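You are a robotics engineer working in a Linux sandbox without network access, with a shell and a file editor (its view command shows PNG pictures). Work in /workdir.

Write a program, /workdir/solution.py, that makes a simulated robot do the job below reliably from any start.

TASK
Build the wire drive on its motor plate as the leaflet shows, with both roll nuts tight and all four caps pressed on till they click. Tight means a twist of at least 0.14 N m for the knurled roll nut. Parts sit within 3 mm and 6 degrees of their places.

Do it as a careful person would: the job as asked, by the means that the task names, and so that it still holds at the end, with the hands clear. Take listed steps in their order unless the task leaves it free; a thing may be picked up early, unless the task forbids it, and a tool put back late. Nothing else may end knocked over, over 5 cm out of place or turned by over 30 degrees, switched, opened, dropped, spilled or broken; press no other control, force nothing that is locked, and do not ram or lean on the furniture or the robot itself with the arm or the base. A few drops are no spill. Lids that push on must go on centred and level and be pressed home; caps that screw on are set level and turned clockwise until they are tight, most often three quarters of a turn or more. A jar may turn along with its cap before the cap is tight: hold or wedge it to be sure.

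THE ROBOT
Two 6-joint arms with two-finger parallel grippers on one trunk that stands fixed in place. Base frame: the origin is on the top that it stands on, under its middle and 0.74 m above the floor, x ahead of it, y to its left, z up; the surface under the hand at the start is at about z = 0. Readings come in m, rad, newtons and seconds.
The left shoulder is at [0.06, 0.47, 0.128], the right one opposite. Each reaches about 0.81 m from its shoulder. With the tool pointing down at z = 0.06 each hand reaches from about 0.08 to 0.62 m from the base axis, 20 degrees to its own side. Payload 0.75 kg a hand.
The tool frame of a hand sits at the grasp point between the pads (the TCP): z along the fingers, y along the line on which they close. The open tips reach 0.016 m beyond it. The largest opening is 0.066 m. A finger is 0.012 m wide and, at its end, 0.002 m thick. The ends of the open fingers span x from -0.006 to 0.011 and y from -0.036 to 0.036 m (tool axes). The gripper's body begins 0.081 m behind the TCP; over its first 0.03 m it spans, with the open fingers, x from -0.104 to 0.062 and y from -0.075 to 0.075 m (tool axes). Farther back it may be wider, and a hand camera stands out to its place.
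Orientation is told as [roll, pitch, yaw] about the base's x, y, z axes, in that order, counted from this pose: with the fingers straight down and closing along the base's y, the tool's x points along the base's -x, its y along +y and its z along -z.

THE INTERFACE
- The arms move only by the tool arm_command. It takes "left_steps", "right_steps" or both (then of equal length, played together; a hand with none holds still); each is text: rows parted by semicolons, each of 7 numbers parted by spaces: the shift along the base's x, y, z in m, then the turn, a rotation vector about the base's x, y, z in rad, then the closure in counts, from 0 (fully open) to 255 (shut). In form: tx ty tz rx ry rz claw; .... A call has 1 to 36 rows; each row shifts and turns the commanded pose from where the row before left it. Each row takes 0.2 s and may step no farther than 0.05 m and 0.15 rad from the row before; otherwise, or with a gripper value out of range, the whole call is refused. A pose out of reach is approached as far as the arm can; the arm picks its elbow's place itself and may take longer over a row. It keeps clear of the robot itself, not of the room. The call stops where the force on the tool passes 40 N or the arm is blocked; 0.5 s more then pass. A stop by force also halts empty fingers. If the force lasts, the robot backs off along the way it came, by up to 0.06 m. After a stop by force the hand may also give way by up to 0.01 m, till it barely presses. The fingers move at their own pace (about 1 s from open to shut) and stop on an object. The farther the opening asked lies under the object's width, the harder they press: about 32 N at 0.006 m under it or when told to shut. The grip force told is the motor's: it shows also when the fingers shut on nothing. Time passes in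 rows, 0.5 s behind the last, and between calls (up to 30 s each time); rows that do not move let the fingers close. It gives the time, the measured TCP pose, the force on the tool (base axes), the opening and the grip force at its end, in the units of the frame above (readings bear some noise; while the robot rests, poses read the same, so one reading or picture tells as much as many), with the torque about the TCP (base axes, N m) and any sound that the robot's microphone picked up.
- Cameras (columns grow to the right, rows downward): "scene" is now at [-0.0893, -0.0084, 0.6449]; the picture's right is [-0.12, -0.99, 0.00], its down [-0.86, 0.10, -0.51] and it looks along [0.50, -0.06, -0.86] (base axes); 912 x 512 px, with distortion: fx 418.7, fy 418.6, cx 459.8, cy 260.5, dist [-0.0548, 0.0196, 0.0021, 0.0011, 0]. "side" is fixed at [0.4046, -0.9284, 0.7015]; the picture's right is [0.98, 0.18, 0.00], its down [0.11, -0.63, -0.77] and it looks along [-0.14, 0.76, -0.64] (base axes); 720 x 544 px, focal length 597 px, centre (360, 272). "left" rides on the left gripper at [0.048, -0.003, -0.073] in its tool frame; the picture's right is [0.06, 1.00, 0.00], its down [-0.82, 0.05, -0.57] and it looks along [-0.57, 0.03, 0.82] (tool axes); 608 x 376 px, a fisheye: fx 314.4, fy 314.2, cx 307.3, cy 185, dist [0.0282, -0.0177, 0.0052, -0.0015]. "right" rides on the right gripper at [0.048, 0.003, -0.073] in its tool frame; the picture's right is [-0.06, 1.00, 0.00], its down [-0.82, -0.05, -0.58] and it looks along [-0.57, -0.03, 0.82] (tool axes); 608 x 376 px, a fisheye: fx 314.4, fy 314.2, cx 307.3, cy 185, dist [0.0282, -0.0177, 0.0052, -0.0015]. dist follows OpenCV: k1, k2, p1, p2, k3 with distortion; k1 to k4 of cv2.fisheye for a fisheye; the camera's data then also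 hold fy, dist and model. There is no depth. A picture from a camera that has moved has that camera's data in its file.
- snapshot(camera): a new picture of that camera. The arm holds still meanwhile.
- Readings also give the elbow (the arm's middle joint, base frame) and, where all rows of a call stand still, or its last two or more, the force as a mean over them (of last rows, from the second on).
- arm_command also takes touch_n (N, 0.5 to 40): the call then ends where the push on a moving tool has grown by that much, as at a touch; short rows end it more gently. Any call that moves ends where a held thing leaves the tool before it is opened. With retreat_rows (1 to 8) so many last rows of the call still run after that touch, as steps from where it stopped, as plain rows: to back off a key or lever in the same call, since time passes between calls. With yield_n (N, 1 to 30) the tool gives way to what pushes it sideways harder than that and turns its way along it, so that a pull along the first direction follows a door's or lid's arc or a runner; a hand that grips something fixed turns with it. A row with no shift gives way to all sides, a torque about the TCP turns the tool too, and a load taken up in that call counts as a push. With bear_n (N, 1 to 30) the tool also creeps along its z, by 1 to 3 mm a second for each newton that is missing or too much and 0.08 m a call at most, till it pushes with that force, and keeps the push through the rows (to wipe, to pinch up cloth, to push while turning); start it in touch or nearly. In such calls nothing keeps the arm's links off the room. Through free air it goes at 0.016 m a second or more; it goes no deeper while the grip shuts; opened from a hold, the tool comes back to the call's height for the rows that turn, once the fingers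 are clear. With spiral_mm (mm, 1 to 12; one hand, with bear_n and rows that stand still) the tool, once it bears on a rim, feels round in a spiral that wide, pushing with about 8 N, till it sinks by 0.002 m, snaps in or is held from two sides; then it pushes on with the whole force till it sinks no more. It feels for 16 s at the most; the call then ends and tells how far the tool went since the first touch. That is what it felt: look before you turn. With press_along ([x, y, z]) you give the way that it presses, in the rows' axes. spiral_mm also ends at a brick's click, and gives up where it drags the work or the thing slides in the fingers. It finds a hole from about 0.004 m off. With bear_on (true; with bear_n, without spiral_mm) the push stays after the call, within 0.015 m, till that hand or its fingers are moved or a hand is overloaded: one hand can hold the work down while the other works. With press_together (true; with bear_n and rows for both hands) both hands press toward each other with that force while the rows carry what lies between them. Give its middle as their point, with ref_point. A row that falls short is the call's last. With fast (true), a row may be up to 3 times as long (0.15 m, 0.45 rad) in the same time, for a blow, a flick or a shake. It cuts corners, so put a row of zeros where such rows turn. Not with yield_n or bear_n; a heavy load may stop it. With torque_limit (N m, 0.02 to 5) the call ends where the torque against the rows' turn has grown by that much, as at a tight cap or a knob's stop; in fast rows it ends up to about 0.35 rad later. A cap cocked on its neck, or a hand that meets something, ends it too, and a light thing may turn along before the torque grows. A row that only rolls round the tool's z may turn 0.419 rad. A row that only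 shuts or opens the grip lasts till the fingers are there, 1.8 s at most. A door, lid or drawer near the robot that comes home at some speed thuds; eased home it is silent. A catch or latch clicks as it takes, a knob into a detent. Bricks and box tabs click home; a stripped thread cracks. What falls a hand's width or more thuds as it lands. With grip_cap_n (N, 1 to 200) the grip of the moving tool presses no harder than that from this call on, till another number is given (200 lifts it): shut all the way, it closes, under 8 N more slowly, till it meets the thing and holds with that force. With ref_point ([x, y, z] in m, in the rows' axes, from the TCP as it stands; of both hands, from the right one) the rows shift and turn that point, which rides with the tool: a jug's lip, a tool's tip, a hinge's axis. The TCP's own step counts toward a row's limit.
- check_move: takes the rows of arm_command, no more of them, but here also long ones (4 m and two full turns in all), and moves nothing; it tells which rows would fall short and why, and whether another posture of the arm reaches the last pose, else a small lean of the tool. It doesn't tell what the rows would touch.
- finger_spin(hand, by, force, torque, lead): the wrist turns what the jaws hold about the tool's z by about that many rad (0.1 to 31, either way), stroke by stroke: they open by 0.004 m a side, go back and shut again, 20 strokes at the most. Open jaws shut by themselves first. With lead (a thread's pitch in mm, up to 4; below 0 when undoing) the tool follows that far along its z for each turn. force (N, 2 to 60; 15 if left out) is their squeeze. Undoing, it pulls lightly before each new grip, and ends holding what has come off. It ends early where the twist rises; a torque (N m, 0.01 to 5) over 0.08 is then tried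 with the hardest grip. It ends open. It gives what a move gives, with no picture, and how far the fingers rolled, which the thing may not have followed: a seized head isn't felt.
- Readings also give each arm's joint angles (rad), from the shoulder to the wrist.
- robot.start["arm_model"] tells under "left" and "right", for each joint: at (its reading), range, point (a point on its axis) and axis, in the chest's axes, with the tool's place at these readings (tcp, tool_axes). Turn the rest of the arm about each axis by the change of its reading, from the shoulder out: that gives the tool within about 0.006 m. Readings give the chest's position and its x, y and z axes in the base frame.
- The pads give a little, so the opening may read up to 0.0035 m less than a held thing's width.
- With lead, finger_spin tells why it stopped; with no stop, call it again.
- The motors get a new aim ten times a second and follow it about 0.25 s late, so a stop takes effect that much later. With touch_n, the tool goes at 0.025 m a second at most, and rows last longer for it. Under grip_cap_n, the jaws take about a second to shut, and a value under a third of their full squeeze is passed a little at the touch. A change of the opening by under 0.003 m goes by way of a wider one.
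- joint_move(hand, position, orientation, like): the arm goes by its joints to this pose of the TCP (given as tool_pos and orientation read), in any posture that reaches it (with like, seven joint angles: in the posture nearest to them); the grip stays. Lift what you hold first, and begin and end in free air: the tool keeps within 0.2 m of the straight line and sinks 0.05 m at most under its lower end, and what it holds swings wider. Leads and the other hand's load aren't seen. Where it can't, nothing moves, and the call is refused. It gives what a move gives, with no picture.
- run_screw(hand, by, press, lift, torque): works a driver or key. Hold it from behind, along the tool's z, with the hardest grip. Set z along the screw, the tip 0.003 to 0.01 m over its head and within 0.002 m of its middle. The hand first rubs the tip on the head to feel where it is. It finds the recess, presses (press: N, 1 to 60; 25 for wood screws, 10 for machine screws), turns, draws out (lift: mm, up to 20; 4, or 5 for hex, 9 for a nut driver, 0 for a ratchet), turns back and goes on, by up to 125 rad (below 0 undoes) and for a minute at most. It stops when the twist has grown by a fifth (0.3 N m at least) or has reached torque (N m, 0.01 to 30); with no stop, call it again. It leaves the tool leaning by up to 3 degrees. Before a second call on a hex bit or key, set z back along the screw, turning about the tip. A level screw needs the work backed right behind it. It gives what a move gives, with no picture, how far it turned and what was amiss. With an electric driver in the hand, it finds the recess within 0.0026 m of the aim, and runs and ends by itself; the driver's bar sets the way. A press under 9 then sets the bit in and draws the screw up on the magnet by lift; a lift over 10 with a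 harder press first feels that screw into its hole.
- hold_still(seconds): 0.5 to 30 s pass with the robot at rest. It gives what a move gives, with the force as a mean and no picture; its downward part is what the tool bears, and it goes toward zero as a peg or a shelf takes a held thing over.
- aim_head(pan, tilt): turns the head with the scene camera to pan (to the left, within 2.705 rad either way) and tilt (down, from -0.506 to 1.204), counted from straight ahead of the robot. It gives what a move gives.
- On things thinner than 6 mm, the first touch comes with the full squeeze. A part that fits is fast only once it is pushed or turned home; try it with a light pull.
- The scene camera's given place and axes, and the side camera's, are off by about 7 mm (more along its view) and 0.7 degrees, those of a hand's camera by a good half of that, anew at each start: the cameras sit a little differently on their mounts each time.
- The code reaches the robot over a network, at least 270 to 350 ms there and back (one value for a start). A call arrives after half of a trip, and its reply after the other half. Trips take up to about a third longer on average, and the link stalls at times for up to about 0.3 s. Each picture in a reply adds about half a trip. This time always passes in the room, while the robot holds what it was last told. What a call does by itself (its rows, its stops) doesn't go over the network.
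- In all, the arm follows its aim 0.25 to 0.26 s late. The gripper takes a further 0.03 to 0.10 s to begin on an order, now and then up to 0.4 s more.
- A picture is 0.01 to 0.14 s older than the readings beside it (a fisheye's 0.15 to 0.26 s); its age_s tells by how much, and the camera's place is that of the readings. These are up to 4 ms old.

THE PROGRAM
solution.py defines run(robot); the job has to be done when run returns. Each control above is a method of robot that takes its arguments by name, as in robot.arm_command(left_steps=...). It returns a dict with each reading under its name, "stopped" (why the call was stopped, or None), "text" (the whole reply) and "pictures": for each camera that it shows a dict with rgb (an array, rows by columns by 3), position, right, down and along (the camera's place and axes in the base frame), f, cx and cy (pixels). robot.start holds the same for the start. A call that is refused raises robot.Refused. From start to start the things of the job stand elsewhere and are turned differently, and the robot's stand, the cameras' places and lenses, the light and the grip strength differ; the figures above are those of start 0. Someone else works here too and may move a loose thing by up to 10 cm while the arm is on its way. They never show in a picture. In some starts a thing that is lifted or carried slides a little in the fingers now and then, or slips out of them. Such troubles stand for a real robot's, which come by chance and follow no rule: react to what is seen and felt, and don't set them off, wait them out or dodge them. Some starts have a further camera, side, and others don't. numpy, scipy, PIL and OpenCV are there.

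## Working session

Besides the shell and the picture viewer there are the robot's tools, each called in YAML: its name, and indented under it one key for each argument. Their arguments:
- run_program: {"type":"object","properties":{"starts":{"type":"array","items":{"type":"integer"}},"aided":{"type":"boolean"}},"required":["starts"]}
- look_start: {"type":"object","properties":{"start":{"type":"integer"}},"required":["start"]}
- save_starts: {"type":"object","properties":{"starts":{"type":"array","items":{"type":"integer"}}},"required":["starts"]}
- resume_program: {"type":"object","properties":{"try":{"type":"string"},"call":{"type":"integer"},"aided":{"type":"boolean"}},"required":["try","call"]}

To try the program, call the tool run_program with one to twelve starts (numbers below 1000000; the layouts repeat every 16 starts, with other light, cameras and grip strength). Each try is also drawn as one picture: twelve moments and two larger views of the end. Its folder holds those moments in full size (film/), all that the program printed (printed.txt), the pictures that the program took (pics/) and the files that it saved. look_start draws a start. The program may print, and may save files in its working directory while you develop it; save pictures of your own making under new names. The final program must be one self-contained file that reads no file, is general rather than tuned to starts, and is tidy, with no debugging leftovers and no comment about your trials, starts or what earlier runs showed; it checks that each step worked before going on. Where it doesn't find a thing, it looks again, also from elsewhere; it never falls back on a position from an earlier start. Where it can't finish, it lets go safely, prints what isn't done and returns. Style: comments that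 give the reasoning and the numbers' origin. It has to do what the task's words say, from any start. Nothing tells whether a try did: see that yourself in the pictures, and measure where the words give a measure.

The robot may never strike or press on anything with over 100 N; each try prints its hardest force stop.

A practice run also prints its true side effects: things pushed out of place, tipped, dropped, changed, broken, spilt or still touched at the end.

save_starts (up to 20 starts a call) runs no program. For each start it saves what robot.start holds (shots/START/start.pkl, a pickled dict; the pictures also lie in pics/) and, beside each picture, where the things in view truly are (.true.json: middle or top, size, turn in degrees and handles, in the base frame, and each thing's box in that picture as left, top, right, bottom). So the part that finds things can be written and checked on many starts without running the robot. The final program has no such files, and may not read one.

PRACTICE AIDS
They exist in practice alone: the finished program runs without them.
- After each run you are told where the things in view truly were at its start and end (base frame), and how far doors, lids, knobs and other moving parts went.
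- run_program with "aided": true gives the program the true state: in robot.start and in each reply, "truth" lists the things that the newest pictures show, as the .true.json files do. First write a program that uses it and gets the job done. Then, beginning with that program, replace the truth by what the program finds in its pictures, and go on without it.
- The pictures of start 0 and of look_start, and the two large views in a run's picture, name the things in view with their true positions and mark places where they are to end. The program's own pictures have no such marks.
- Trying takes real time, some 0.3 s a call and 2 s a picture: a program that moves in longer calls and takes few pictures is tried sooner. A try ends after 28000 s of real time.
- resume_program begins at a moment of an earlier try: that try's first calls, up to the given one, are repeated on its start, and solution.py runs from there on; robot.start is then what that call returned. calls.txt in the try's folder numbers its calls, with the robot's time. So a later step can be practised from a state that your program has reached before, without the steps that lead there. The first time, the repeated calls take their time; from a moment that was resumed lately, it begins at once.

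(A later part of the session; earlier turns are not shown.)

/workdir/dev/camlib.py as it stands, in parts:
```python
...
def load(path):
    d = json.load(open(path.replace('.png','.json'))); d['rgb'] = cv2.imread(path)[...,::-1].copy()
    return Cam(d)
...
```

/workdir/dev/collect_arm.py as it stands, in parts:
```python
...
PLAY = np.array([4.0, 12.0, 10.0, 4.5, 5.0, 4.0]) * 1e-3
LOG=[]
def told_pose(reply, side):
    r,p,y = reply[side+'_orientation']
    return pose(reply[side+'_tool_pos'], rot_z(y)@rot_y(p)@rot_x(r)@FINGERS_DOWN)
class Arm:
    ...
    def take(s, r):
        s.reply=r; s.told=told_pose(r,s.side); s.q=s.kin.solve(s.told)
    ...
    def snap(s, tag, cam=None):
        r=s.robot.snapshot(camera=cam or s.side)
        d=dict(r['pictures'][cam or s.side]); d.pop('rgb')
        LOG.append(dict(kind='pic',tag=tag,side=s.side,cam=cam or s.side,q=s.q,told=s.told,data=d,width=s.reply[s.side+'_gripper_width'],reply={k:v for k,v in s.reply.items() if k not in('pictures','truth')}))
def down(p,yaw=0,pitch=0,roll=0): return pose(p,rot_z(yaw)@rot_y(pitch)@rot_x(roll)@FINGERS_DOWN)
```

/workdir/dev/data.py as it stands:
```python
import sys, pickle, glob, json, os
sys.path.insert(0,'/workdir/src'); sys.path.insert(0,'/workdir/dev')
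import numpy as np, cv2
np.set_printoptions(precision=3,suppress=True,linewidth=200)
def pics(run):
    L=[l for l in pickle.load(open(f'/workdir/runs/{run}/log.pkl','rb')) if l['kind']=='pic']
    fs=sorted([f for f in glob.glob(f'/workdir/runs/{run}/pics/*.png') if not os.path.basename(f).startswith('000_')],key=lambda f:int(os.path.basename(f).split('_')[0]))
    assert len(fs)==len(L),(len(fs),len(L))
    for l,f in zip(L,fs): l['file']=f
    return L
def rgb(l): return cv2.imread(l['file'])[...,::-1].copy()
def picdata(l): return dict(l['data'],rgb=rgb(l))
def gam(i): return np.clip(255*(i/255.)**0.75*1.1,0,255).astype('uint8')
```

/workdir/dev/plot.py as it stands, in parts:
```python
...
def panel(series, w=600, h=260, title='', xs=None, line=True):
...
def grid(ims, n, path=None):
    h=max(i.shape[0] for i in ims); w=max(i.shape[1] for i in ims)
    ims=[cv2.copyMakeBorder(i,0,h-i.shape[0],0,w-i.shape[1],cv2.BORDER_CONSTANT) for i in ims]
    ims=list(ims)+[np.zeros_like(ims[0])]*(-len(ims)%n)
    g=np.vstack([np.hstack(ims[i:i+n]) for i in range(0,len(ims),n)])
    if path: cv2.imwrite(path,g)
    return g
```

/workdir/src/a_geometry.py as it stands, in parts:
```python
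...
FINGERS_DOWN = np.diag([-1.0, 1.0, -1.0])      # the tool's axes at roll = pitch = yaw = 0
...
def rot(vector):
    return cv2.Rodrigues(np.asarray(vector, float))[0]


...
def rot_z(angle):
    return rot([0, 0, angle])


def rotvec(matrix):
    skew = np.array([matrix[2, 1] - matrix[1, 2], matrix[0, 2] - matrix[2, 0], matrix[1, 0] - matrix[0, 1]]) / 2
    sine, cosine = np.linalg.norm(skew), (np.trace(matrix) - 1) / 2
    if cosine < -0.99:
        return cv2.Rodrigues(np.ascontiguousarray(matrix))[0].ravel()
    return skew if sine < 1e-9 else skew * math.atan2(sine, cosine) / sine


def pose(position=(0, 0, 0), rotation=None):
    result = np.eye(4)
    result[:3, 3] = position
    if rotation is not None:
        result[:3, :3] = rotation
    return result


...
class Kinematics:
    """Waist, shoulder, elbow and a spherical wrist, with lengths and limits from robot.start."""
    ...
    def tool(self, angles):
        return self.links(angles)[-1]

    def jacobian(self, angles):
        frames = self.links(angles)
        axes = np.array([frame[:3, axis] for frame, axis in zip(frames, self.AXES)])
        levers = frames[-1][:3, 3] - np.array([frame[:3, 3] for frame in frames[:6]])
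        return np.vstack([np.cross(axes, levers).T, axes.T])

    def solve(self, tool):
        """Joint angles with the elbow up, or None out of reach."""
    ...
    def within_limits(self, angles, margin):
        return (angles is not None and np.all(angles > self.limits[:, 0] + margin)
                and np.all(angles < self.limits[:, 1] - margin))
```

View /workdir/tmp/a.png

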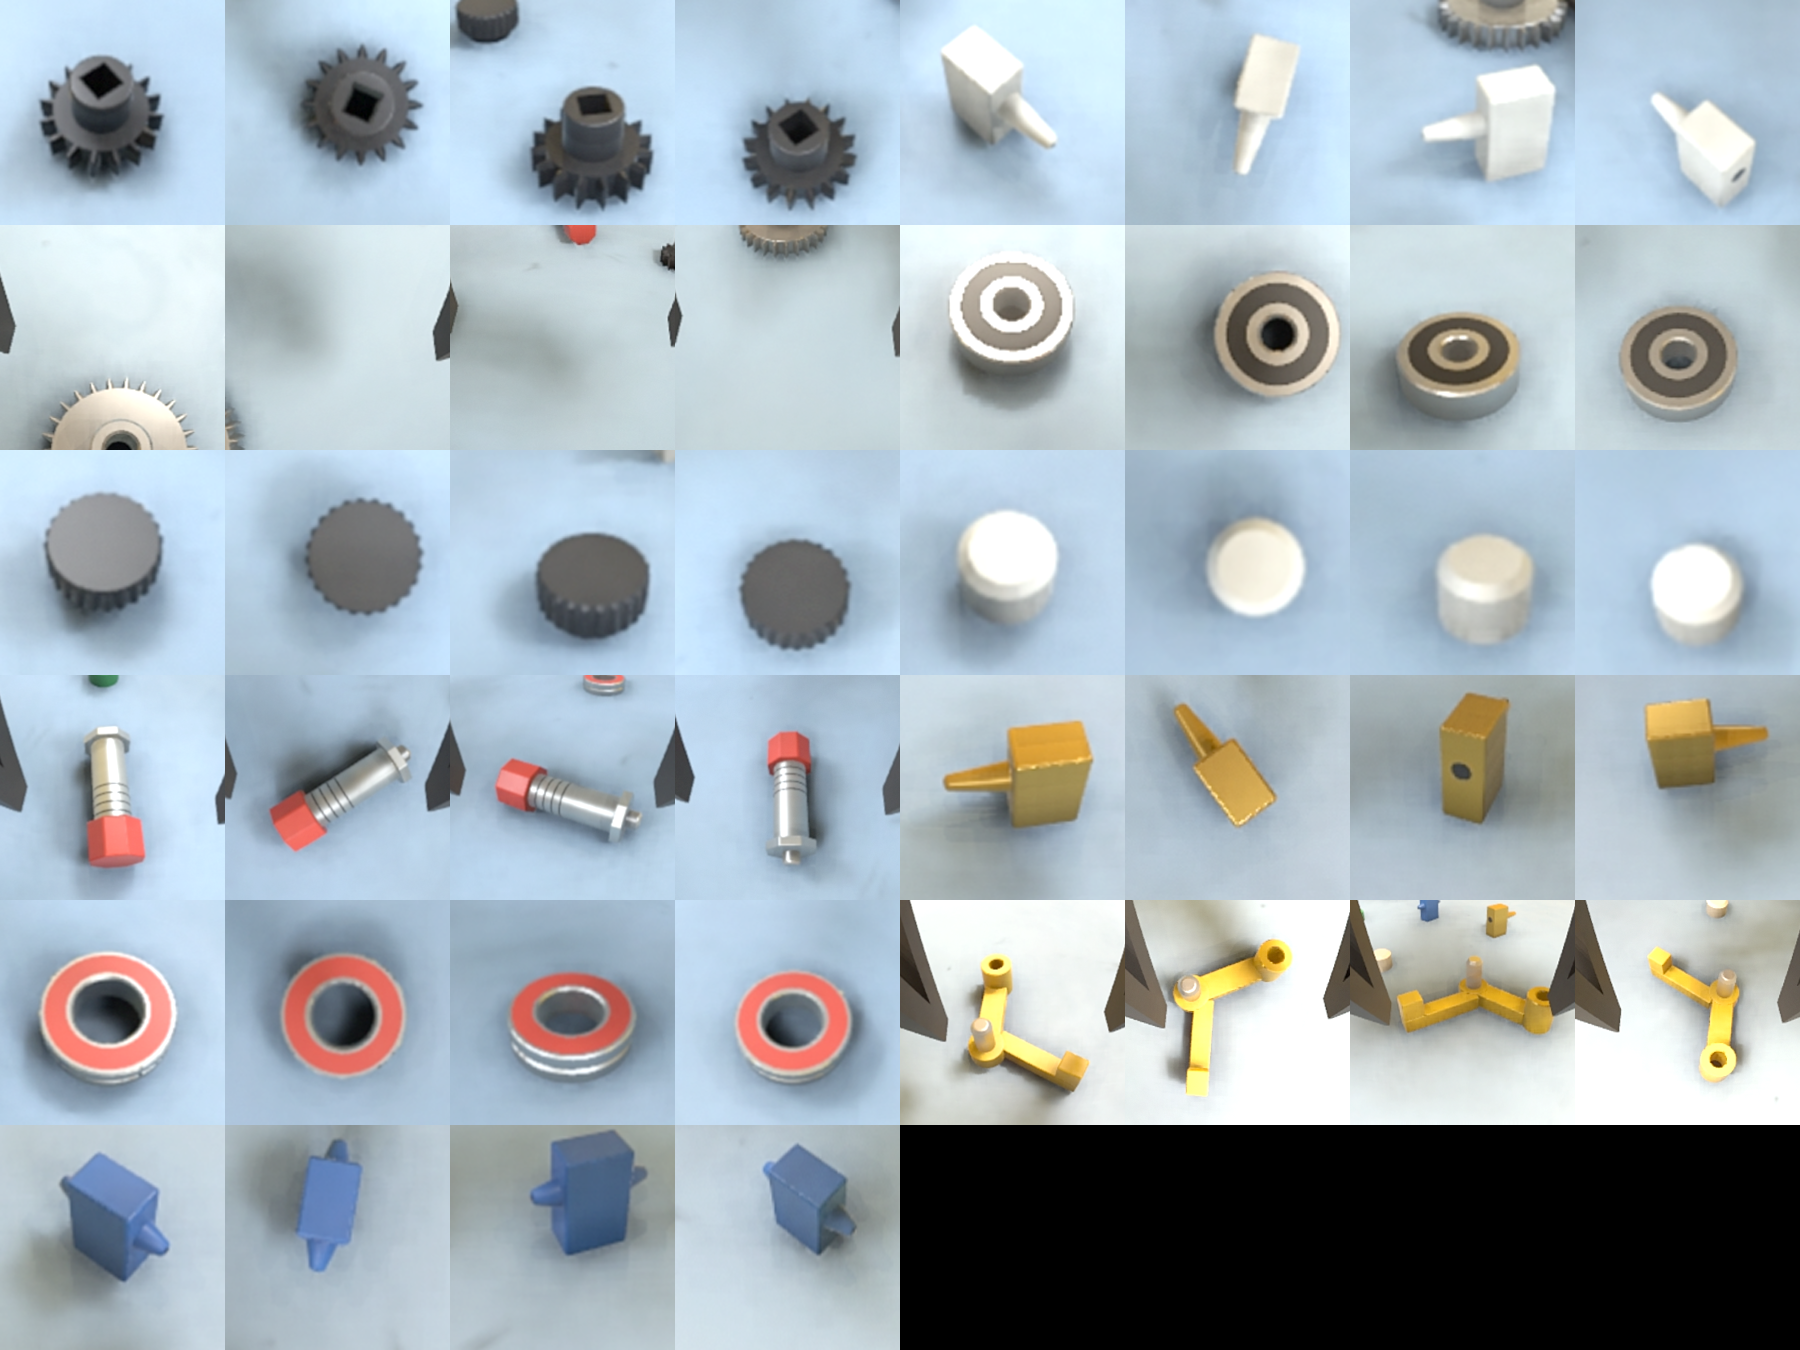

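View /workdir/tmp/b.png

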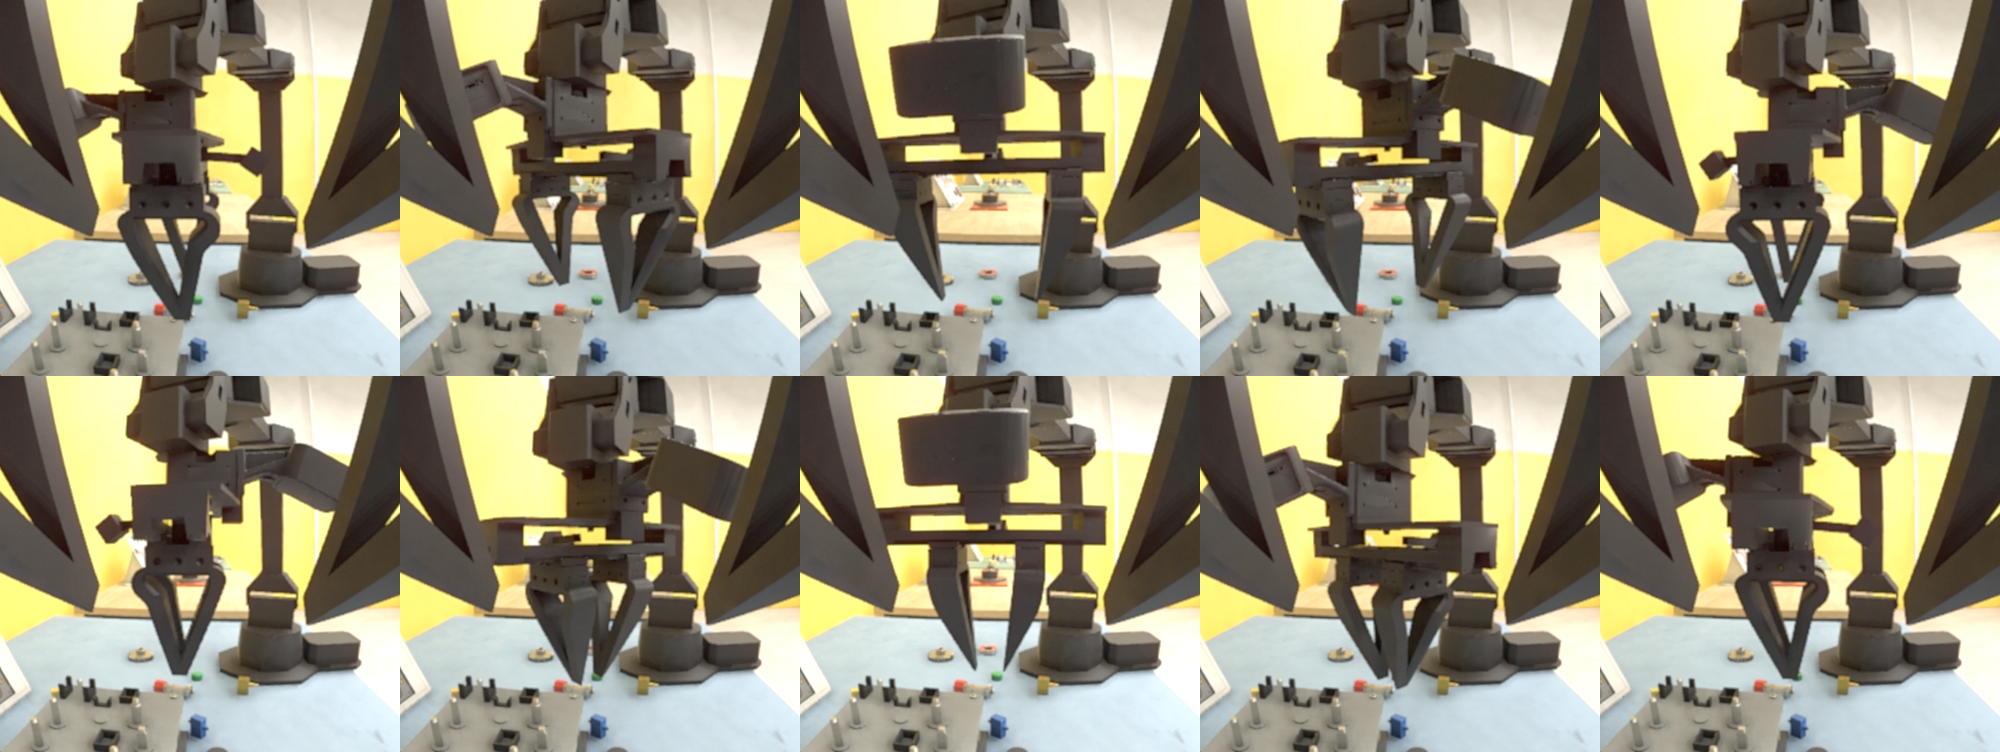

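```bash
cd /workdir/dev && python3 -c "
from data import *
from plot import *
np.set_printoptions(precision=1)
ims=[]
L=pickle.load(open(f'/workdir/runs/005_start3/log.pkl','rb'))
idx=[i for i,l in enumerate(L) if l['kind']=='pic' and l['tag']=='step' and l['side']=='right']
for i in idx:
    l=L[i-1]; print('want',(l['goal']-l['q0'])*1000,'err',(l['q']-l['goal'])*1000,l['reply']['right_wrist_force'])
for s in (3,15):
    L=pickle.load(open(f'/workdir/runs/005_start{s}/log.pkl','rb'))
    M=[l for l in L if l['kind']=='move' and np.abs(l['goal']-l['q0']).max()>0.03 and np.abs(l['q']-l['goal']).max()<0.15]
    for j in range(6):
        ims.append(panel([[(l['q']-l['goal'])[j]*1000 for l in M if l['side']==sd] for sd in ('left','right')],xs=[[(l['goal']-l['q0'])[j]/len(l['rows']) for l in M if l['side']==sd] for sd in ('left','right')],line=False,w=400,h=220,title=f's{s} j{j} err vs step/row'))
grid(ims,3,'../tmp/a.png')
"
```

```text
want [ -37.7 -500.7 1012.   105.6 -560.3 3744.1] err [ -8.1  34.3 -48.8  20.5  65.7  -3.6] [4.6, 11.0, 0.3]
want [ 11.8 -34.3  57.1 -20.5 -74.1   7.3] err [ 3.7  0.7 -1.8  2.8  4.5 -0.7] [7.4, 17.1, 2.5]
want [ -7.  -12.9  11.   -2.8  -1.5  -2.6] err [-1.4  2.6 -3.3 -7.3 -0.4 -0.5] [6.4, 16.6, 1.8]
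want [  0.1   6.9 -10.1   7.3   4.3  -0.9] err [-0.2 -9.6  3.   6.7  4.2  1. ] [-6.6, -13.1, -3.4]
want [-1.1  9.6 -1.9 -6.7 -5.3 -2.3] err [-1.7  4.5 -4.9 -1.  -2.3  0.4] [-5.5, -13.2, -3.9]
want [-0.3 -7.4  7.4  1.   2.6 -2.5] err [ 0.3  1.1  8.7  1.6 -1.4  2. ] [7.6, 17.4, 1.2]
want [ 5.4 -6.7 -5.5 -1.6  3.8  3.6] err [ 7.4  0.3 -6.7 -8.2  2.7 -0.6] [-0.4, 0.7, -6.7]
want [-13.1   1.7   6.1   8.2  -4.1  -5.1] err [-7.9 -2.9 17.3  5.6 -9.6 -2.6] [3.9, 8.8, 3.5]
want [  7.4  10.1 -33.1  -5.6  18.2   2.1] err [  3.3  -1.  -15.7  -2.3  14.5   5.6] [-5.9, -13.8, -4.0]
want [  3.   11.9   6.4   2.3 -16.1   0.8] err [ 0.9 -1.7  8.6  3.5 -9.7 -1.6] [1.8, 3.5, 5.1]
want [-4.8  0.8 -5.9 -3.5  7.9 -2.3] err [-4.2  2.8 -8.6 -3.6  6.4 -3.7] [-7.9, -13.6, -4.5]
want [  9.3 -22.1  29.8   3.6  -8.2   8.9] err [ 6.4  0.3  2.3  0.  -2.6  2.4] [6.6, 17.0, 2.1]
want [-13.4  19.5 -20.7   0.    1.2  -9.4] err [-6.4 -7.2  8.   4.9 -4.  -5. ] [-5.8, -14.5, -3.5]
want [16.8  2.7  4.5 -4.9 -4.  15.4] err [ 5.4  4.7 -4.2 -4.5 -0.3  3. ] [-0.8, -1.1, 2.5]
want [-4.2 -4.  -9.1  4.5 12.9 -1.9] err [ -3.    5.8 -17.3  -3.5  14.4   4.4] [-0.5, 0.0, -7.5]
```

View /workdir/tmp/a.png

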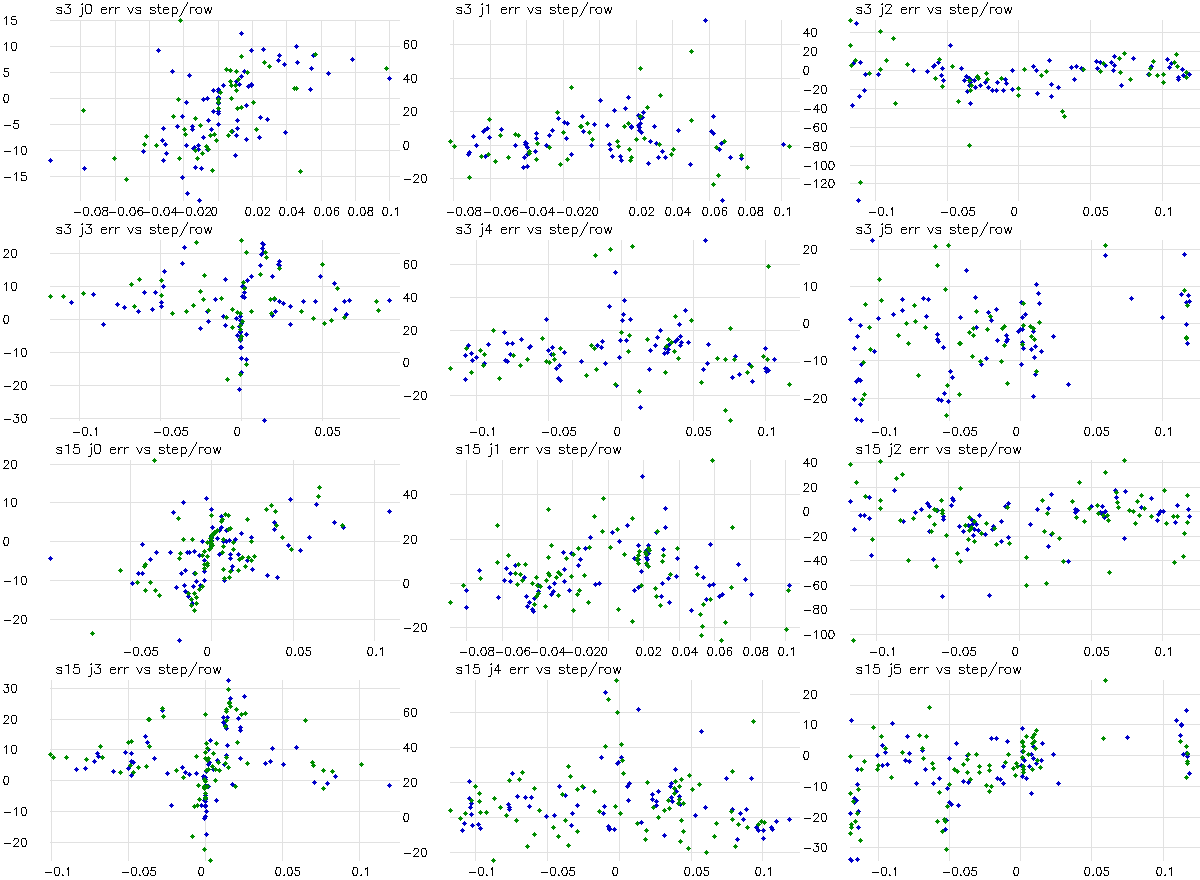

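```bash
cd /workdir/dev && cat > abserr.py <<'EOF'
from data import *
from plot import *
from a_geometry import *
exec(open('collect_arm.py').read())
ims=[]
for s,side in ((3,'right'),(0,'right')):
    st=pickle.load(open(f'../shots/{s}/start.pkl','rb')); K=Kinematics(st,side)
    L=[l for l in pickle.load(open(f'/workdir/runs/005_start{s}/log.pkl','rb')) if l['kind']=='move' and l['side']==side]
    T=told_pose(st,side); E=[];X=[];D=[];Q=[]
    for l in L:
        for r in l['rows']:
            qp=K.solve(T); T=pose(T[:3,3]+r[:3],rot(r[3:6])@T[:3,:3])
        qc=K.solve(T); M=K.tool(l['q'])
        if qc is None or qp is None: qc=qp=l['q']*np.nan
        E.append((l['q']-qc)*1000); X.append(np.r_[M[:3,3]-T[:3,3],rotvec(M[:3,:3]@T[:3,:3].T)]*1000); D.append(qc-qp); Q.append(l['q'])
        ex=[x for x in l['reply']['text'].split('\n') if not x.startswith(('left','right','chest','head','t:'))]
        if ex: print(len(E),ex)
    E=np.clip(np.array(E),-70,70);X=np.array(X)
    ims+=[panel(X.T[:3],w=900,title='xyz'),panel(np.clip(X.T[3:],-60,60),w=900,title='rot'),panel(E.T[:3],w=900,title='j0-2'),panel(E.T[3:],w=900,title='j3-5')]
grid([ims[i] for i in (0,4,1,5,2,6,3,7)],2,'../tmp/a.png')
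EOF
python3 abserr.py
```

```text
(no output)
```

View /workdir/tmp/a.png

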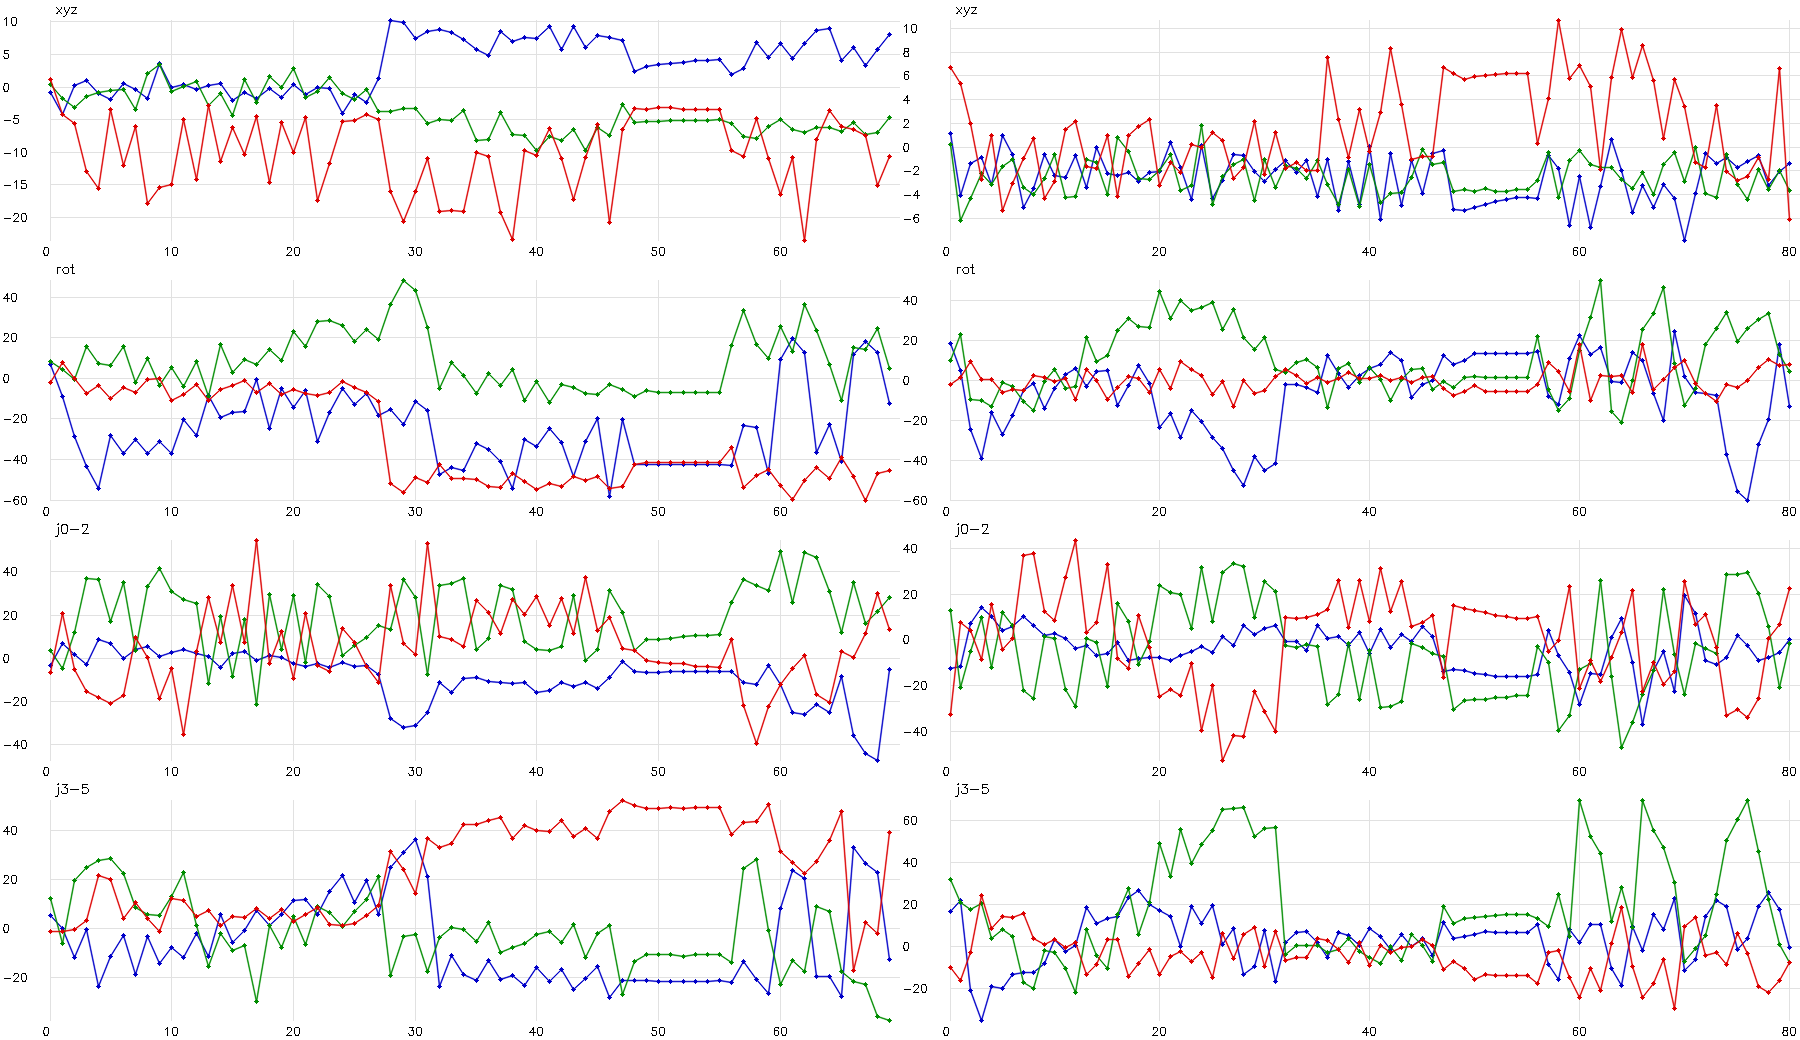

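```bash
cd /workdir && cat src/a_geometry.py dev/collect_arm.py > solution.py; cat >> solution.py <<'EOF'
def rpy(T):
    R=T[:3,:3]@FINGERS_DOWN
    return [math.atan2(R[2,1],R[2,2]),-math.asin(R[2,0]),math.atan2(R[1,0],R[0,0])]
def run(robot):
    key=round(robot.start['left_tool_pos'][0],2)
    C=np.array({0.37:(0.295,-0.096),0.29:(0.306,0.055),0.26:(0.274,-0.002),0.31:(0.345,0.061)}[key])
    side='right' if C[1]<0 else 'left'; sg=1 if side=='left' else -1
    rng=np.random.default_rng(int(key*100))
    a=Arm(robot,side); K=a.kin
    st={}
    def log(r,tag,qc,d):
        a.take(r); r=dict(r); r.pop('pictures')
        LOG.append(dict(kind='id',tag=tag,qc=qc.copy(),d=d,q=a.q,reply=r,side=side))
    def jm(T):
        t=time.time(); q0=a.q
        r=robot.joint_move(hand=side,position=[float(v) for v in T[:3,3]],orientation=rpy(T),like=a.reply[side+'_joint angles'])
        st['q']=K.solve(T); t1=a.reply['t']; log(r,'jm',st['q'],st['q']-q0)
        print('jm',round(time.time()-t,1),round(r['t']-t1,1),np.round((a.q-st['q'])*1000),[x for x in r['text'].split('\n') if not x.startswith(('left','right','chest','head','t:'))])
    def play(qs,tag,d):
        prev=K.tool(st['q']); rows=[]
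        for q in qs:
            T=K.tool(q); rows.append(np.r_[T[:3,3]-prev[:3,3],rotvec(T[:3,:3]@prev[:3,:3].T),0]); prev=T
        for i in range(0,len(rows),36):
            r=robot.arm_command(**{side+'_steps':'; '.join(' '.join('%.6f'%v for v in r) for r in rows[i:i+36])})
        st['q']=qs[-1]; log(r,tag,qs[-1],d)
    try:
        T=down([C[0],C[1]+sg*0.04,0.16],0); jm(T); q0=st['q']
        print(robot.check_move(**{side+'_steps':'0.01 0 0 0 0 0 0; 0.6 0 0 0 0 0 0'})['text'])
        for prof in 'ABCDE':
            for k in range(20):
                cur=st['q']; s=np.where(np.abs(cur-q0)>2*PLAY+0.004,-np.sign(cur-q0),rng.choice([-1,1],6))
                d=s*(2*PLAY+rng.uniform(0.001,0.012,6)); g=cur+d
                if prof=='A': qs=[g]
                if prof=='B': qs=[cur+d*f for f in (.25,.5,.75,1)]
                if prof=='C': qs=[cur+d*f for f in (.4,.62,.75,.84,.9,.94,.97,1)]
                if prof=='D': qs=[g+s*PLAY*f for f in (1.8,-1.6,1.4,-1.25,1.1,-1.0,0.8,-0.5,0)]
                if prof=='E': qs=[cur+d*f for f in (.5,.8,.93,1,1)]+[g-s*PLAY*0.8]
                play(qs,prof,d)
                if prof in 'CE': a.snap('id'+prof)
        for k in range(45):
            while True:
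                r=rng.uniform(0.22,0.55); az=-sg*rng.uniform(-0.3,1.4)
                p=K.shoulder+[r*math.cos(az),r*math.sin(az),0]; p[2]=rng.uniform(0.15,0.2)
                g=K.solve(down(p,az+rng.uniform(-2,2),rng.uniform(-.3,.3),rng.uniform(-.1,.1)))
                if p[0]<0.4 and p[0]>0.17 and K.within_limits(g,0.2) and g[2]>0.5: break
            cur=st['q']; d=g-cur
            if k%9==8: jm(K.tool(g)); continue
            n=int(max(np.abs(d).max()/0.07,np.abs(d[[0,5]]).sum()/0.1))+1; e=np.clip(d,-0.012,0.012)
            play([cur+(d-e)*(i+1)/n for i in range(n)]+[g-e*f for f in (0.5,0.2,0)],'big',d)
    finally:
        pickle.dump(LOG,open('log.pkl','wb'))
EOF
```

```text
(no output)
```

run_program:
  starts: [0,2]

```text
start 0: the program ran to its end; ended at 495 s after 197 calls; force stops 0; side effects: none; picture: runs/006_start0/film.png
truly, at the start (base frame, m): motor pinion middle [0.103, 0.097, 0.012], turned -104.0 degrees; inlet guide middle [0.116, 0.222, 0.015], turned -121.0 degrees; middle guide middle [0.196, -0.221, 0.015], turned -36.0 degrees; outlet guide middle [0.118, -0.34, 0.015], turned 168.0 degrees; drive gear middle [0.555, 0.208, 0.011], turned 159.0 degrees; grooved feed roll middle [0.474, 0.191, 0.006], turned 82.0 degrees; pressure arm middle [0.413, -0.024, 0.015], turned 78.0 degrees; smooth pressure roll middle [0.422, 0.395, 0.006], turned -24.0 degrees; spring tensioner middle [0.365, 0.125, 0.011], turned -171.0 degrees; drive gear middle [0.327, -0.486, 0.011], turned 146.0 degrees; grooved feed roll middle [0.229, -0.53, 0.006], turned 15.0 degrees; pressure arm middle [0.387, -0.286, 0.015], turned 37.0 degrees; smooth pressure roll middle [0.427, -0.104, 0.006], turned -177.0 degrees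; spring tensioner middle [0.238, -0.334, 0.011], turned -103.0 degrees; knurled roll nut middle [0.404, 0.313, 0.008], turned 161.0 degrees; pivot cap middle [0.274, 0.233, 0.007], turned 142.0 degrees
truly, at the end (base frame, m): motor pinion middle [0.103, 0.097, 0.012], turned -104.0 degrees; inlet guide middle [0.116, 0.222, 0.015], turned -121.0 degrees; middle guide middle [0.196, -0.221, 0.015], turned -36.0 degrees; outlet guide middle [0.118, -0.34, 0.015], turned 168.0 degrees; drive gear middle [0.555, 0.208, 0.011], turned 159.0 degrees; grooved feed roll middle [0.474, 0.191, 0.006], turned 82.0 degrees; pressure arm middle [0.413, -0.024, 0.015], turned 78.0 degrees; smooth pressure roll middle [0.422, 0.395, 0.006], turned -24.0 degrees; spring tensioner middle [0.365, 0.125, 0.011], turned -171.0 degrees; drive gear middle [0.327, -0.486, 0.011], turned 146.0 degrees; grooved feed roll middle [0.229, -0.53, 0.006], turned 15.0 degrees; pressure arm middle [0.387, -0.286, 0.015], turned 37.0 degrees; smooth pressure roll middle [0.427, -0.104, 0.006], turned -177.0 degrees; spring tensioner middle [0.238, -0.334, 0.011], turned -103.0 degrees; knurled roll nut middle [0.404, 0.313, 0.008], turned 161.0 degrees; pivot cap middle [0.274, 0.233, 0.007], turned 142.0 degrees
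jm 0.8 2.2 [ 3. 28. -1.  2.  2. -0.] []
right hand would fall short: row 2 (row 2: the arm is stretched; short by 0.397 m and 0.0 rad; no clear posture reaches the last pose from here)
jm 0.8 2.2 [-4.  4. 17.  5. -5. -2.] []
jm 1.4 2.7 [-4.  5. -1.  2.  3.  4.] []
jm 0.9 2.2 [-5.  6. 17.  0.  4. -2.] []
jm 1.1 1.9 [-0.  7. 16. -7. -3. -1.] []
jm 0.7 1.8 [-2.  3. 15. -1.  7.  1.] []

start 2: the program ran to its end; ended at 523 s after 201 calls; force stops 0; side effects: none; picture: runs/006_start2/film.png
truly, at the start (base frame, m): motor pinion middle [0.246, 0.396, 0.012], turned -132.0 degrees; inlet guide middle [0.339, 0.257, 0.015], turned -153.0 degrees; middle guide middle [0.375, -0.113, 0.015], turned 90.0 degrees; outlet guide middle [0.2, -0.16, 0.015], turned -125.0 degrees; drive gear middle [0.15, 0.366, 0.011], turned 83.0 degrees; grooved feed roll middle [0.446, 0.137, 0.006], turned -14.0 degrees; pressure arm middle [0.444, 0.28, 0.015], turned 30.0 degrees; smooth pressure roll middle [0.133, 0.26, 0.006], turned -177.0 degrees; spring tensioner middle [0.522, 0.395, 0.011], turned 32.0 degrees; drive gear middle [0.18, 0.091, 0.011], turned -57.0 degrees; grooved feed roll middle [0.335, -0.29, 0.006], turned -150.0 degrees; pressure arm middle [0.342, -0.2, 0.015], turned 92.0 degrees; smooth pressure roll middle [0.25, -0.379, 0.006], turned -6.0 degrees; spring tensioner middle [0.435, -0.489, 0.011], turned -127.0 degrees; knurled roll nut middle [0.314, 0.572, 0.008], turned -101.0 degrees; pivot cap middle [0.471, 0.46, 0.007], turned 74.0 degrees
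truly, at the end (base frame, m): motor pinion middle [0.246, 0.396, 0.012], turned -132.0 degrees; inlet guide middle [0.339, 0.257, 0.015], turned -153.0 degrees; middle guide middle [0.375, -0.113, 0.015], turned 90.0 degrees; outlet guide middle [0.2, -0.16, 0.015], turned -125.0 degrees; drive gear middle [0.15, 0.366, 0.011], turned 83.0 degrees; grooved feed roll middle [0.446, 0.137, 0.006], turned -14.0 degrees; pressure arm middle [0.444, 0.28, 0.015], turned 30.0 degrees; smooth pressure roll middle [0.133, 0.26, 0.006], turned -177.0 degrees; spring tensioner middle [0.522, 0.395, 0.011], turned 32.0 degrees; drive gear middle [0.18, 0.091, 0.011], turned -57.0 degrees; grooved feed roll middle [0.335, -0.29, 0.006], turned -150.0 degrees; pressure arm middle [0.342, -0.2, 0.015], turned 92.0 degrees; smooth pressure roll middle [0.25, -0.379, 0.006], turned -6.0 degrees; spring tensioner middle [0.435, -0.489, 0.011], turned -127.0 degrees; knurled roll nut middle [0.314, 0.572, 0.008], turned -101.0 degrees; pivot cap middle [0.471, 0.46, 0.007], turned 74.0 degrees
jm 0.7 1.7 [ 0.  4. 15. -6.  6.  8.] []
left hand would fall short: row 2 (row 2: the arm is stretched; short by 0.442 m and 0.0 rad; no clear posture reaches the last pose from here)
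jm 0.6 1.7 [-1. 20.  0.  4.  2.  4.] []
jm 0.9 2.5 [-2. 17. -2.  4. -1. -3.] []
jm 1.2 3.5 [-6. 19. -3.  6.  5. -3.] []
jm 0.8 1.8 [-2.  2. -0.  6. -3. -6.] []
jm 1.1 3.0 [ 2.  6. 14.  2. -3.  2.] []
```

```bash
cd /workdir/dev && python3 -c "
from data import *
from plot import *
np.set_printoptions(precision=1)
ims=[]
for s in (0,2):
    L=[l for l in pickle.load(open(f'/workdir/runs/006_start{s}/log.pkl','rb')) if l['kind']=='id']
    for p in 'ABCDE':
        M=[l for l in L if l['tag']==p]
        e=np.array([l['q']-l['qc'] for l in M])*1000; sg=np.sign([l['d'] for l in M])
        up=np.array([e[sg[:,j]>0,j].mean() for j in range(6)]); dn=np.array([e[sg[:,j]<0,j].mean() for j in range(6)])
        print(s,p,'mid',(up+dn)/2,'half',(dn-up)/2,'std',(e-np.where(sg>0,up,dn)).std(0))
    M=[l for l in L if l['tag']=='big']
    e=np.array([l['q']-l['qc'] for l in M])*1000; sg=np.sign([l['d'] for l in M]); Q=np.array([l['q'] for l in M])
    X=[Q[:,0],0.306*np.sin(Q[:,1])+0.3*np.sin(Q[:,1]+Q[:,2]),np.sin(Q[:,1]+Q[:,2]),Q[:,3],np.sin(Q[:,1]+Q[:,2]+Q[:,4]),Q[:,5]]
    for j in range(6): ims.append(panel([e[sg[:,j]==k,j] for k in (1,-1)],xs=[X[j][sg[:,j]==k] for k in (1,-1)],line=False,w=400,h=200,title=f'j{j}'))
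grid(ims,3,'../tmp/a.png')
"
```

```text
0 A mid [ 0.  16.3  5.1 -0.6  2.7 -0.6] half [ 3.4 12.3  9.2  3.   3.6  2.8] std [1.8 2.1 3.6 1.8 3.3 3.1]
0 B mid [ 0.  17.3  5.  -0.   3.  -0.7] half [ 4.2 12.1  8.4  3.1  3.   2.7] std [1.9 2.4 3.5 2.  3.2 2.9]
0 C mid [-1.3 15.6  7.   0.5  1.6 -2.5] half [ 2.5 12.1  5.5  3.6  2.5  1.5] std [1.4 2.6 3.2 1.9 3.  2.6]
0 D mid [-0.4 14.7  7.5  0.3  3.  -1.3] half [ 0.5  3.2  1.6 -0.   0.  -0.1] std [1.3 1.7 2.3 1.2 1.8 2.7]
0 E mid [-1.2 15.2  9.2  0.5  2.9 -1.4] half [ 0.   2.7 -0.1 -1.2 -0.3 -1.9] std [1.4 2.3 2.5 1.8 1.6 2. ]
2 A mid [ 0.9 17.1  6.7 -0.2  2.   1.2] half [ 2.1 14.1  7.1  3.6  4.7  2.6] std [2.6 4.6 5.  2.1 3.7 2.2]
2 B mid [-0.4 17.1  7.3  0.5  0.2  0.5] half [ 3.1 13.5  7.1  2.8  4.1  2.2] std [1.4 2.9 4.1 1.7 2.7 2.6]
2 C mid [ 0.  17.3  7.4 -0.4  1.4 -0.1] half [ 2.4 13.5  5.6  2.1  2.5  3.1] std [1.4 2.2 3.1 2.  3.  2. ]
2 D mid [ 0.7 15.6 11.5 -0.6 -1.3 -1. ] half [ 0.3  4.9  0.8  0.2  0.9 -0.2] std [1.2 3.  4.6 1.2 2.7 1.9]
2 E mid [ 1.8 15.6 12.  -1.6 -1.3  0.3] half [ 0.2  4.5 -1.9 -0.  -0.8 -0.1] std [1.6 2.3 3.4 2.4 2.8 2.9]
```

View /workdir/tmp/a.png

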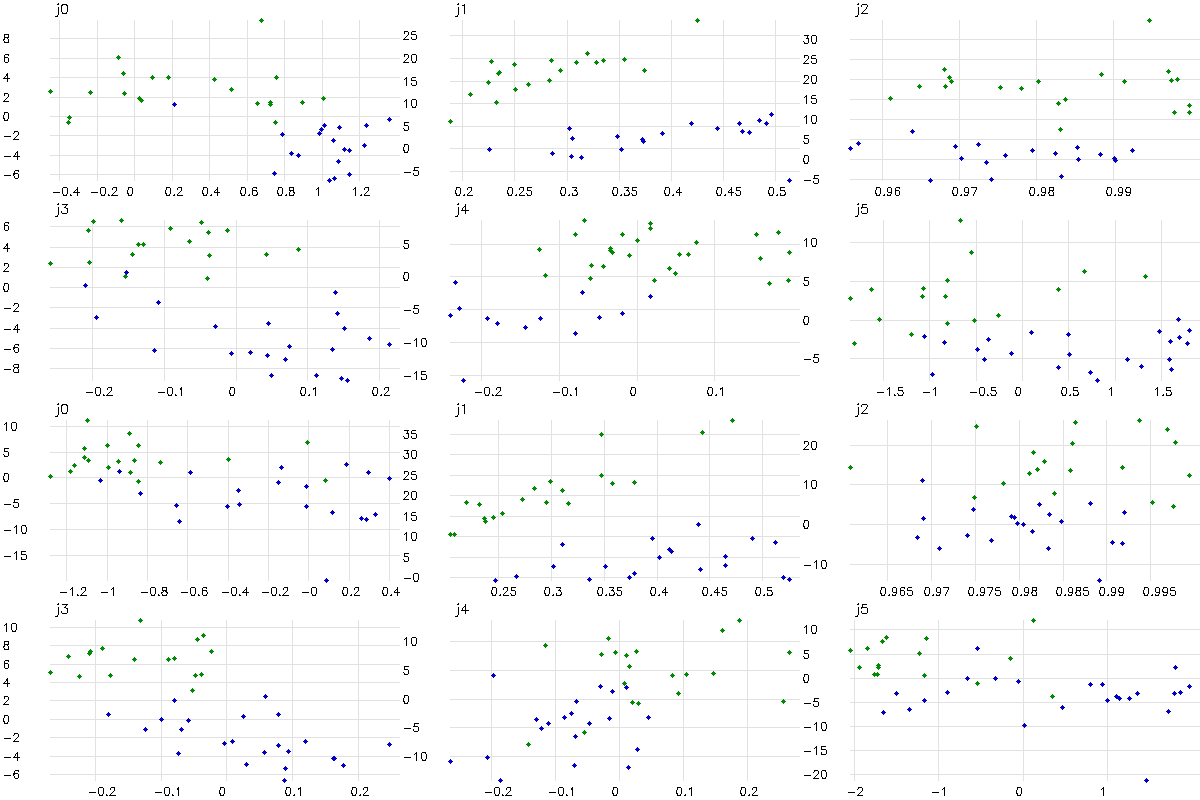

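```bash
cd /workdir/dev && python3 -c "
from data import *
from a_geometry import *
np.set_printoptions(precision=2)
for s,side in ((0,'right'),(2,'left')):
    st=pickle.load(open(f'../shots/{s}/start.pkl','rb')); K=Kinematics(st,side)
    L=[l for l in pickle.load(open(f'/workdir/runs/006_start{s}/log.pkl','rb')) if l['kind']=='id']
    for p in 'ABCDE':
        M=[l for l in L if l['tag']==p]
        e=np.array([l['q']-l['qc'] for l in M])*1000; sg=np.sign([l['d'] for l in M])
        up=np.array([e[sg[:,j]>0,j].mean() for j in range(6)]); dn=np.array([e[sg[:,j]<0,j].mean() for j in range(6)])
        r=e-np.where(sg>0,up,dn); J=K.jacobian(M[0]['q']); x=r@J.T; Rz=rot_z(M[0]['q'][0])
        x=np.c_[x[:,:3]@Rz,x[:,3:]@Rz]
        A=np.c_[sg,np.ones(len(sg))]; x2=x-A@np.linalg.lstsq(A,x,rcond=None)[0]
        print(s,p,'rad,tan,z,rot',x.std(0),x2.std(0)*np.sqrt(20/13))
    if s==0:
        M=[l for l in L if l['tag']=='D']
        for l in M[:10]: print((l['q']-l['qc'])*1000,np.sign(l['d']), np.array(l['reply'][side+'_joint angles'])[[0,1,3,4,5,6]]/(2*np.pi/4096))
"
```

```text
0 A rad,tan,z,rot [0.49 0.68 0.63 1.77 2.15 2.8 ] [0.58 0.76 0.61 1.85 2.01 2.93]
0 B rad,tan,z,rot [0.48 0.74 0.54 1.95 2.04 2.03] [0.51 0.76 0.43 1.69 2.06 2.4 ]
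0 C rad,tan,z,rot [0.62 0.48 0.78 1.96 3.53 2.15] [0.56 0.47 0.78 2.14 3.02 2.04]
0 D rad,tan,z,rot [0.56 0.54 0.76 1.17 2.67 2.35] [0.6  0.46 0.71 1.18 2.72 2.41]
0 E rad,tan,z,rot [0.68 0.41 0.49 1.8  1.6  1.85] [0.67 0.44 0.45 2.02 1.58 1.75]
[ 2.31 13.05  5.58  0.43  1.63  4.56] [-1.  1. -1.  1. -1. -1.] [ 621.26  147.98 1013.7    -1.96  902.23  610.83]
[-0.92 20.21  1.93 -1.38  5.58  0.99] [ 1. -1.  1. -1.  1.  1.] [ 630.39  131.03 1027.39  -16.95  913.31  618.  ]
[-0.49  9.45  2.66  2.11  1.32 -2.12] [-1.  1.  1.  1. -1. -1.] [ 622.56  145.37 1047.6    -4.56  897.66  609.53]
[-1.94 16.65  9.46  1.16  3.69 -1.24] [ 1. -1. -1. -1.  1.  1.] [ 627.78  129.73 1036.52  -14.99  914.61  619.96]
[ 1.66 14.55 10.78  0.99  3.39 -4.36] [-1. -1. -1.  1.  1. -1.] [ 621.26  106.91 1021.53   -5.87  922.44  606.27]
[ 0.27  9.66  9.71 -0.44  1.99 -1.83] [-1.  1. -1.  1. -1.  1.] [ 613.44  126.47 1007.18    5.87  913.31  618.65]
[ 0.61 11.49  3.59  1.97  4.61 -2.02] [ 1.  1.  1. -1.  1. -1.] [ 621.26  144.72 1024.13   -6.52  927.    607.57]
[ 0.06 11.54  8.48 -0.16  3.9  -2.67] [ 1.  1. -1.  1. -1.  1.] [ 630.39  166.23 1007.18    4.56  915.92  618.65]
[-3.32 19.89  8.47  1.29  0.53 -4.67] [ 1. -1.  1. -1.  1.  1.] [ 634.95  149.28 1022.83   -5.87  928.3   627.78]
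[-0.51 19.3   7.98  0.09  4.29 -0.97] [-1. -1.  1.  1. -1.  1.] [ 630.39  127.12 1042.39    4.56  917.22  636.25]
2 A rad,tan,z,rot [1.23 1.22 1.27 2.08 3.09 2.35] [1.45 1.43 1.28 1.96 3.32 2.58]
2 B rad,tan,z,rot [0.7  0.63 0.52 1.73 2.38 2.24] [0.64 0.69 0.59 1.75 2.47 2.2 ]
2 C rad,tan,z,rot [0.56 0.56 0.76 2.02 2.98 2.78] [0.58 0.59 0.79 2.07 3.43 3.18]
2 D rad,tan,z,rot [0.77 0.47 1.22 1.19 3.08 1.19] [0.8  0.49 1.05 1.26 2.97 1.02]
2 E rad,tan,z,rot [0.72 0.67 0.79 2.35 2.97 2.83] [0.66 0.67 0.59 2.49 2.54 3.35]
```

```bash
cd /workdir/dev && python3 -c "
from data import *
from plot import *
fs=sorted(glob.glob('../runs/003_start0/pics/*.png'))[19:]
I=[gam(cv2.imread(f))[::-1,::-1] for f in fs]
def z(i,x0,y0,w=200,h=180,k=4.5):
    im=cv2.resize(I[i][y0:y0+h,x0:x0+w],None,fx=k,fy=k,interpolation=cv2.INTER_CUBIC)
    return im
grid([z(11,165,195,240,180,4),z(10,140,190,240,180,4),z(7,160,100,240,180,4),z(4,170,195,240,180,4)],2,'../tmp/a.png')
"
```

```text
(no output)
```

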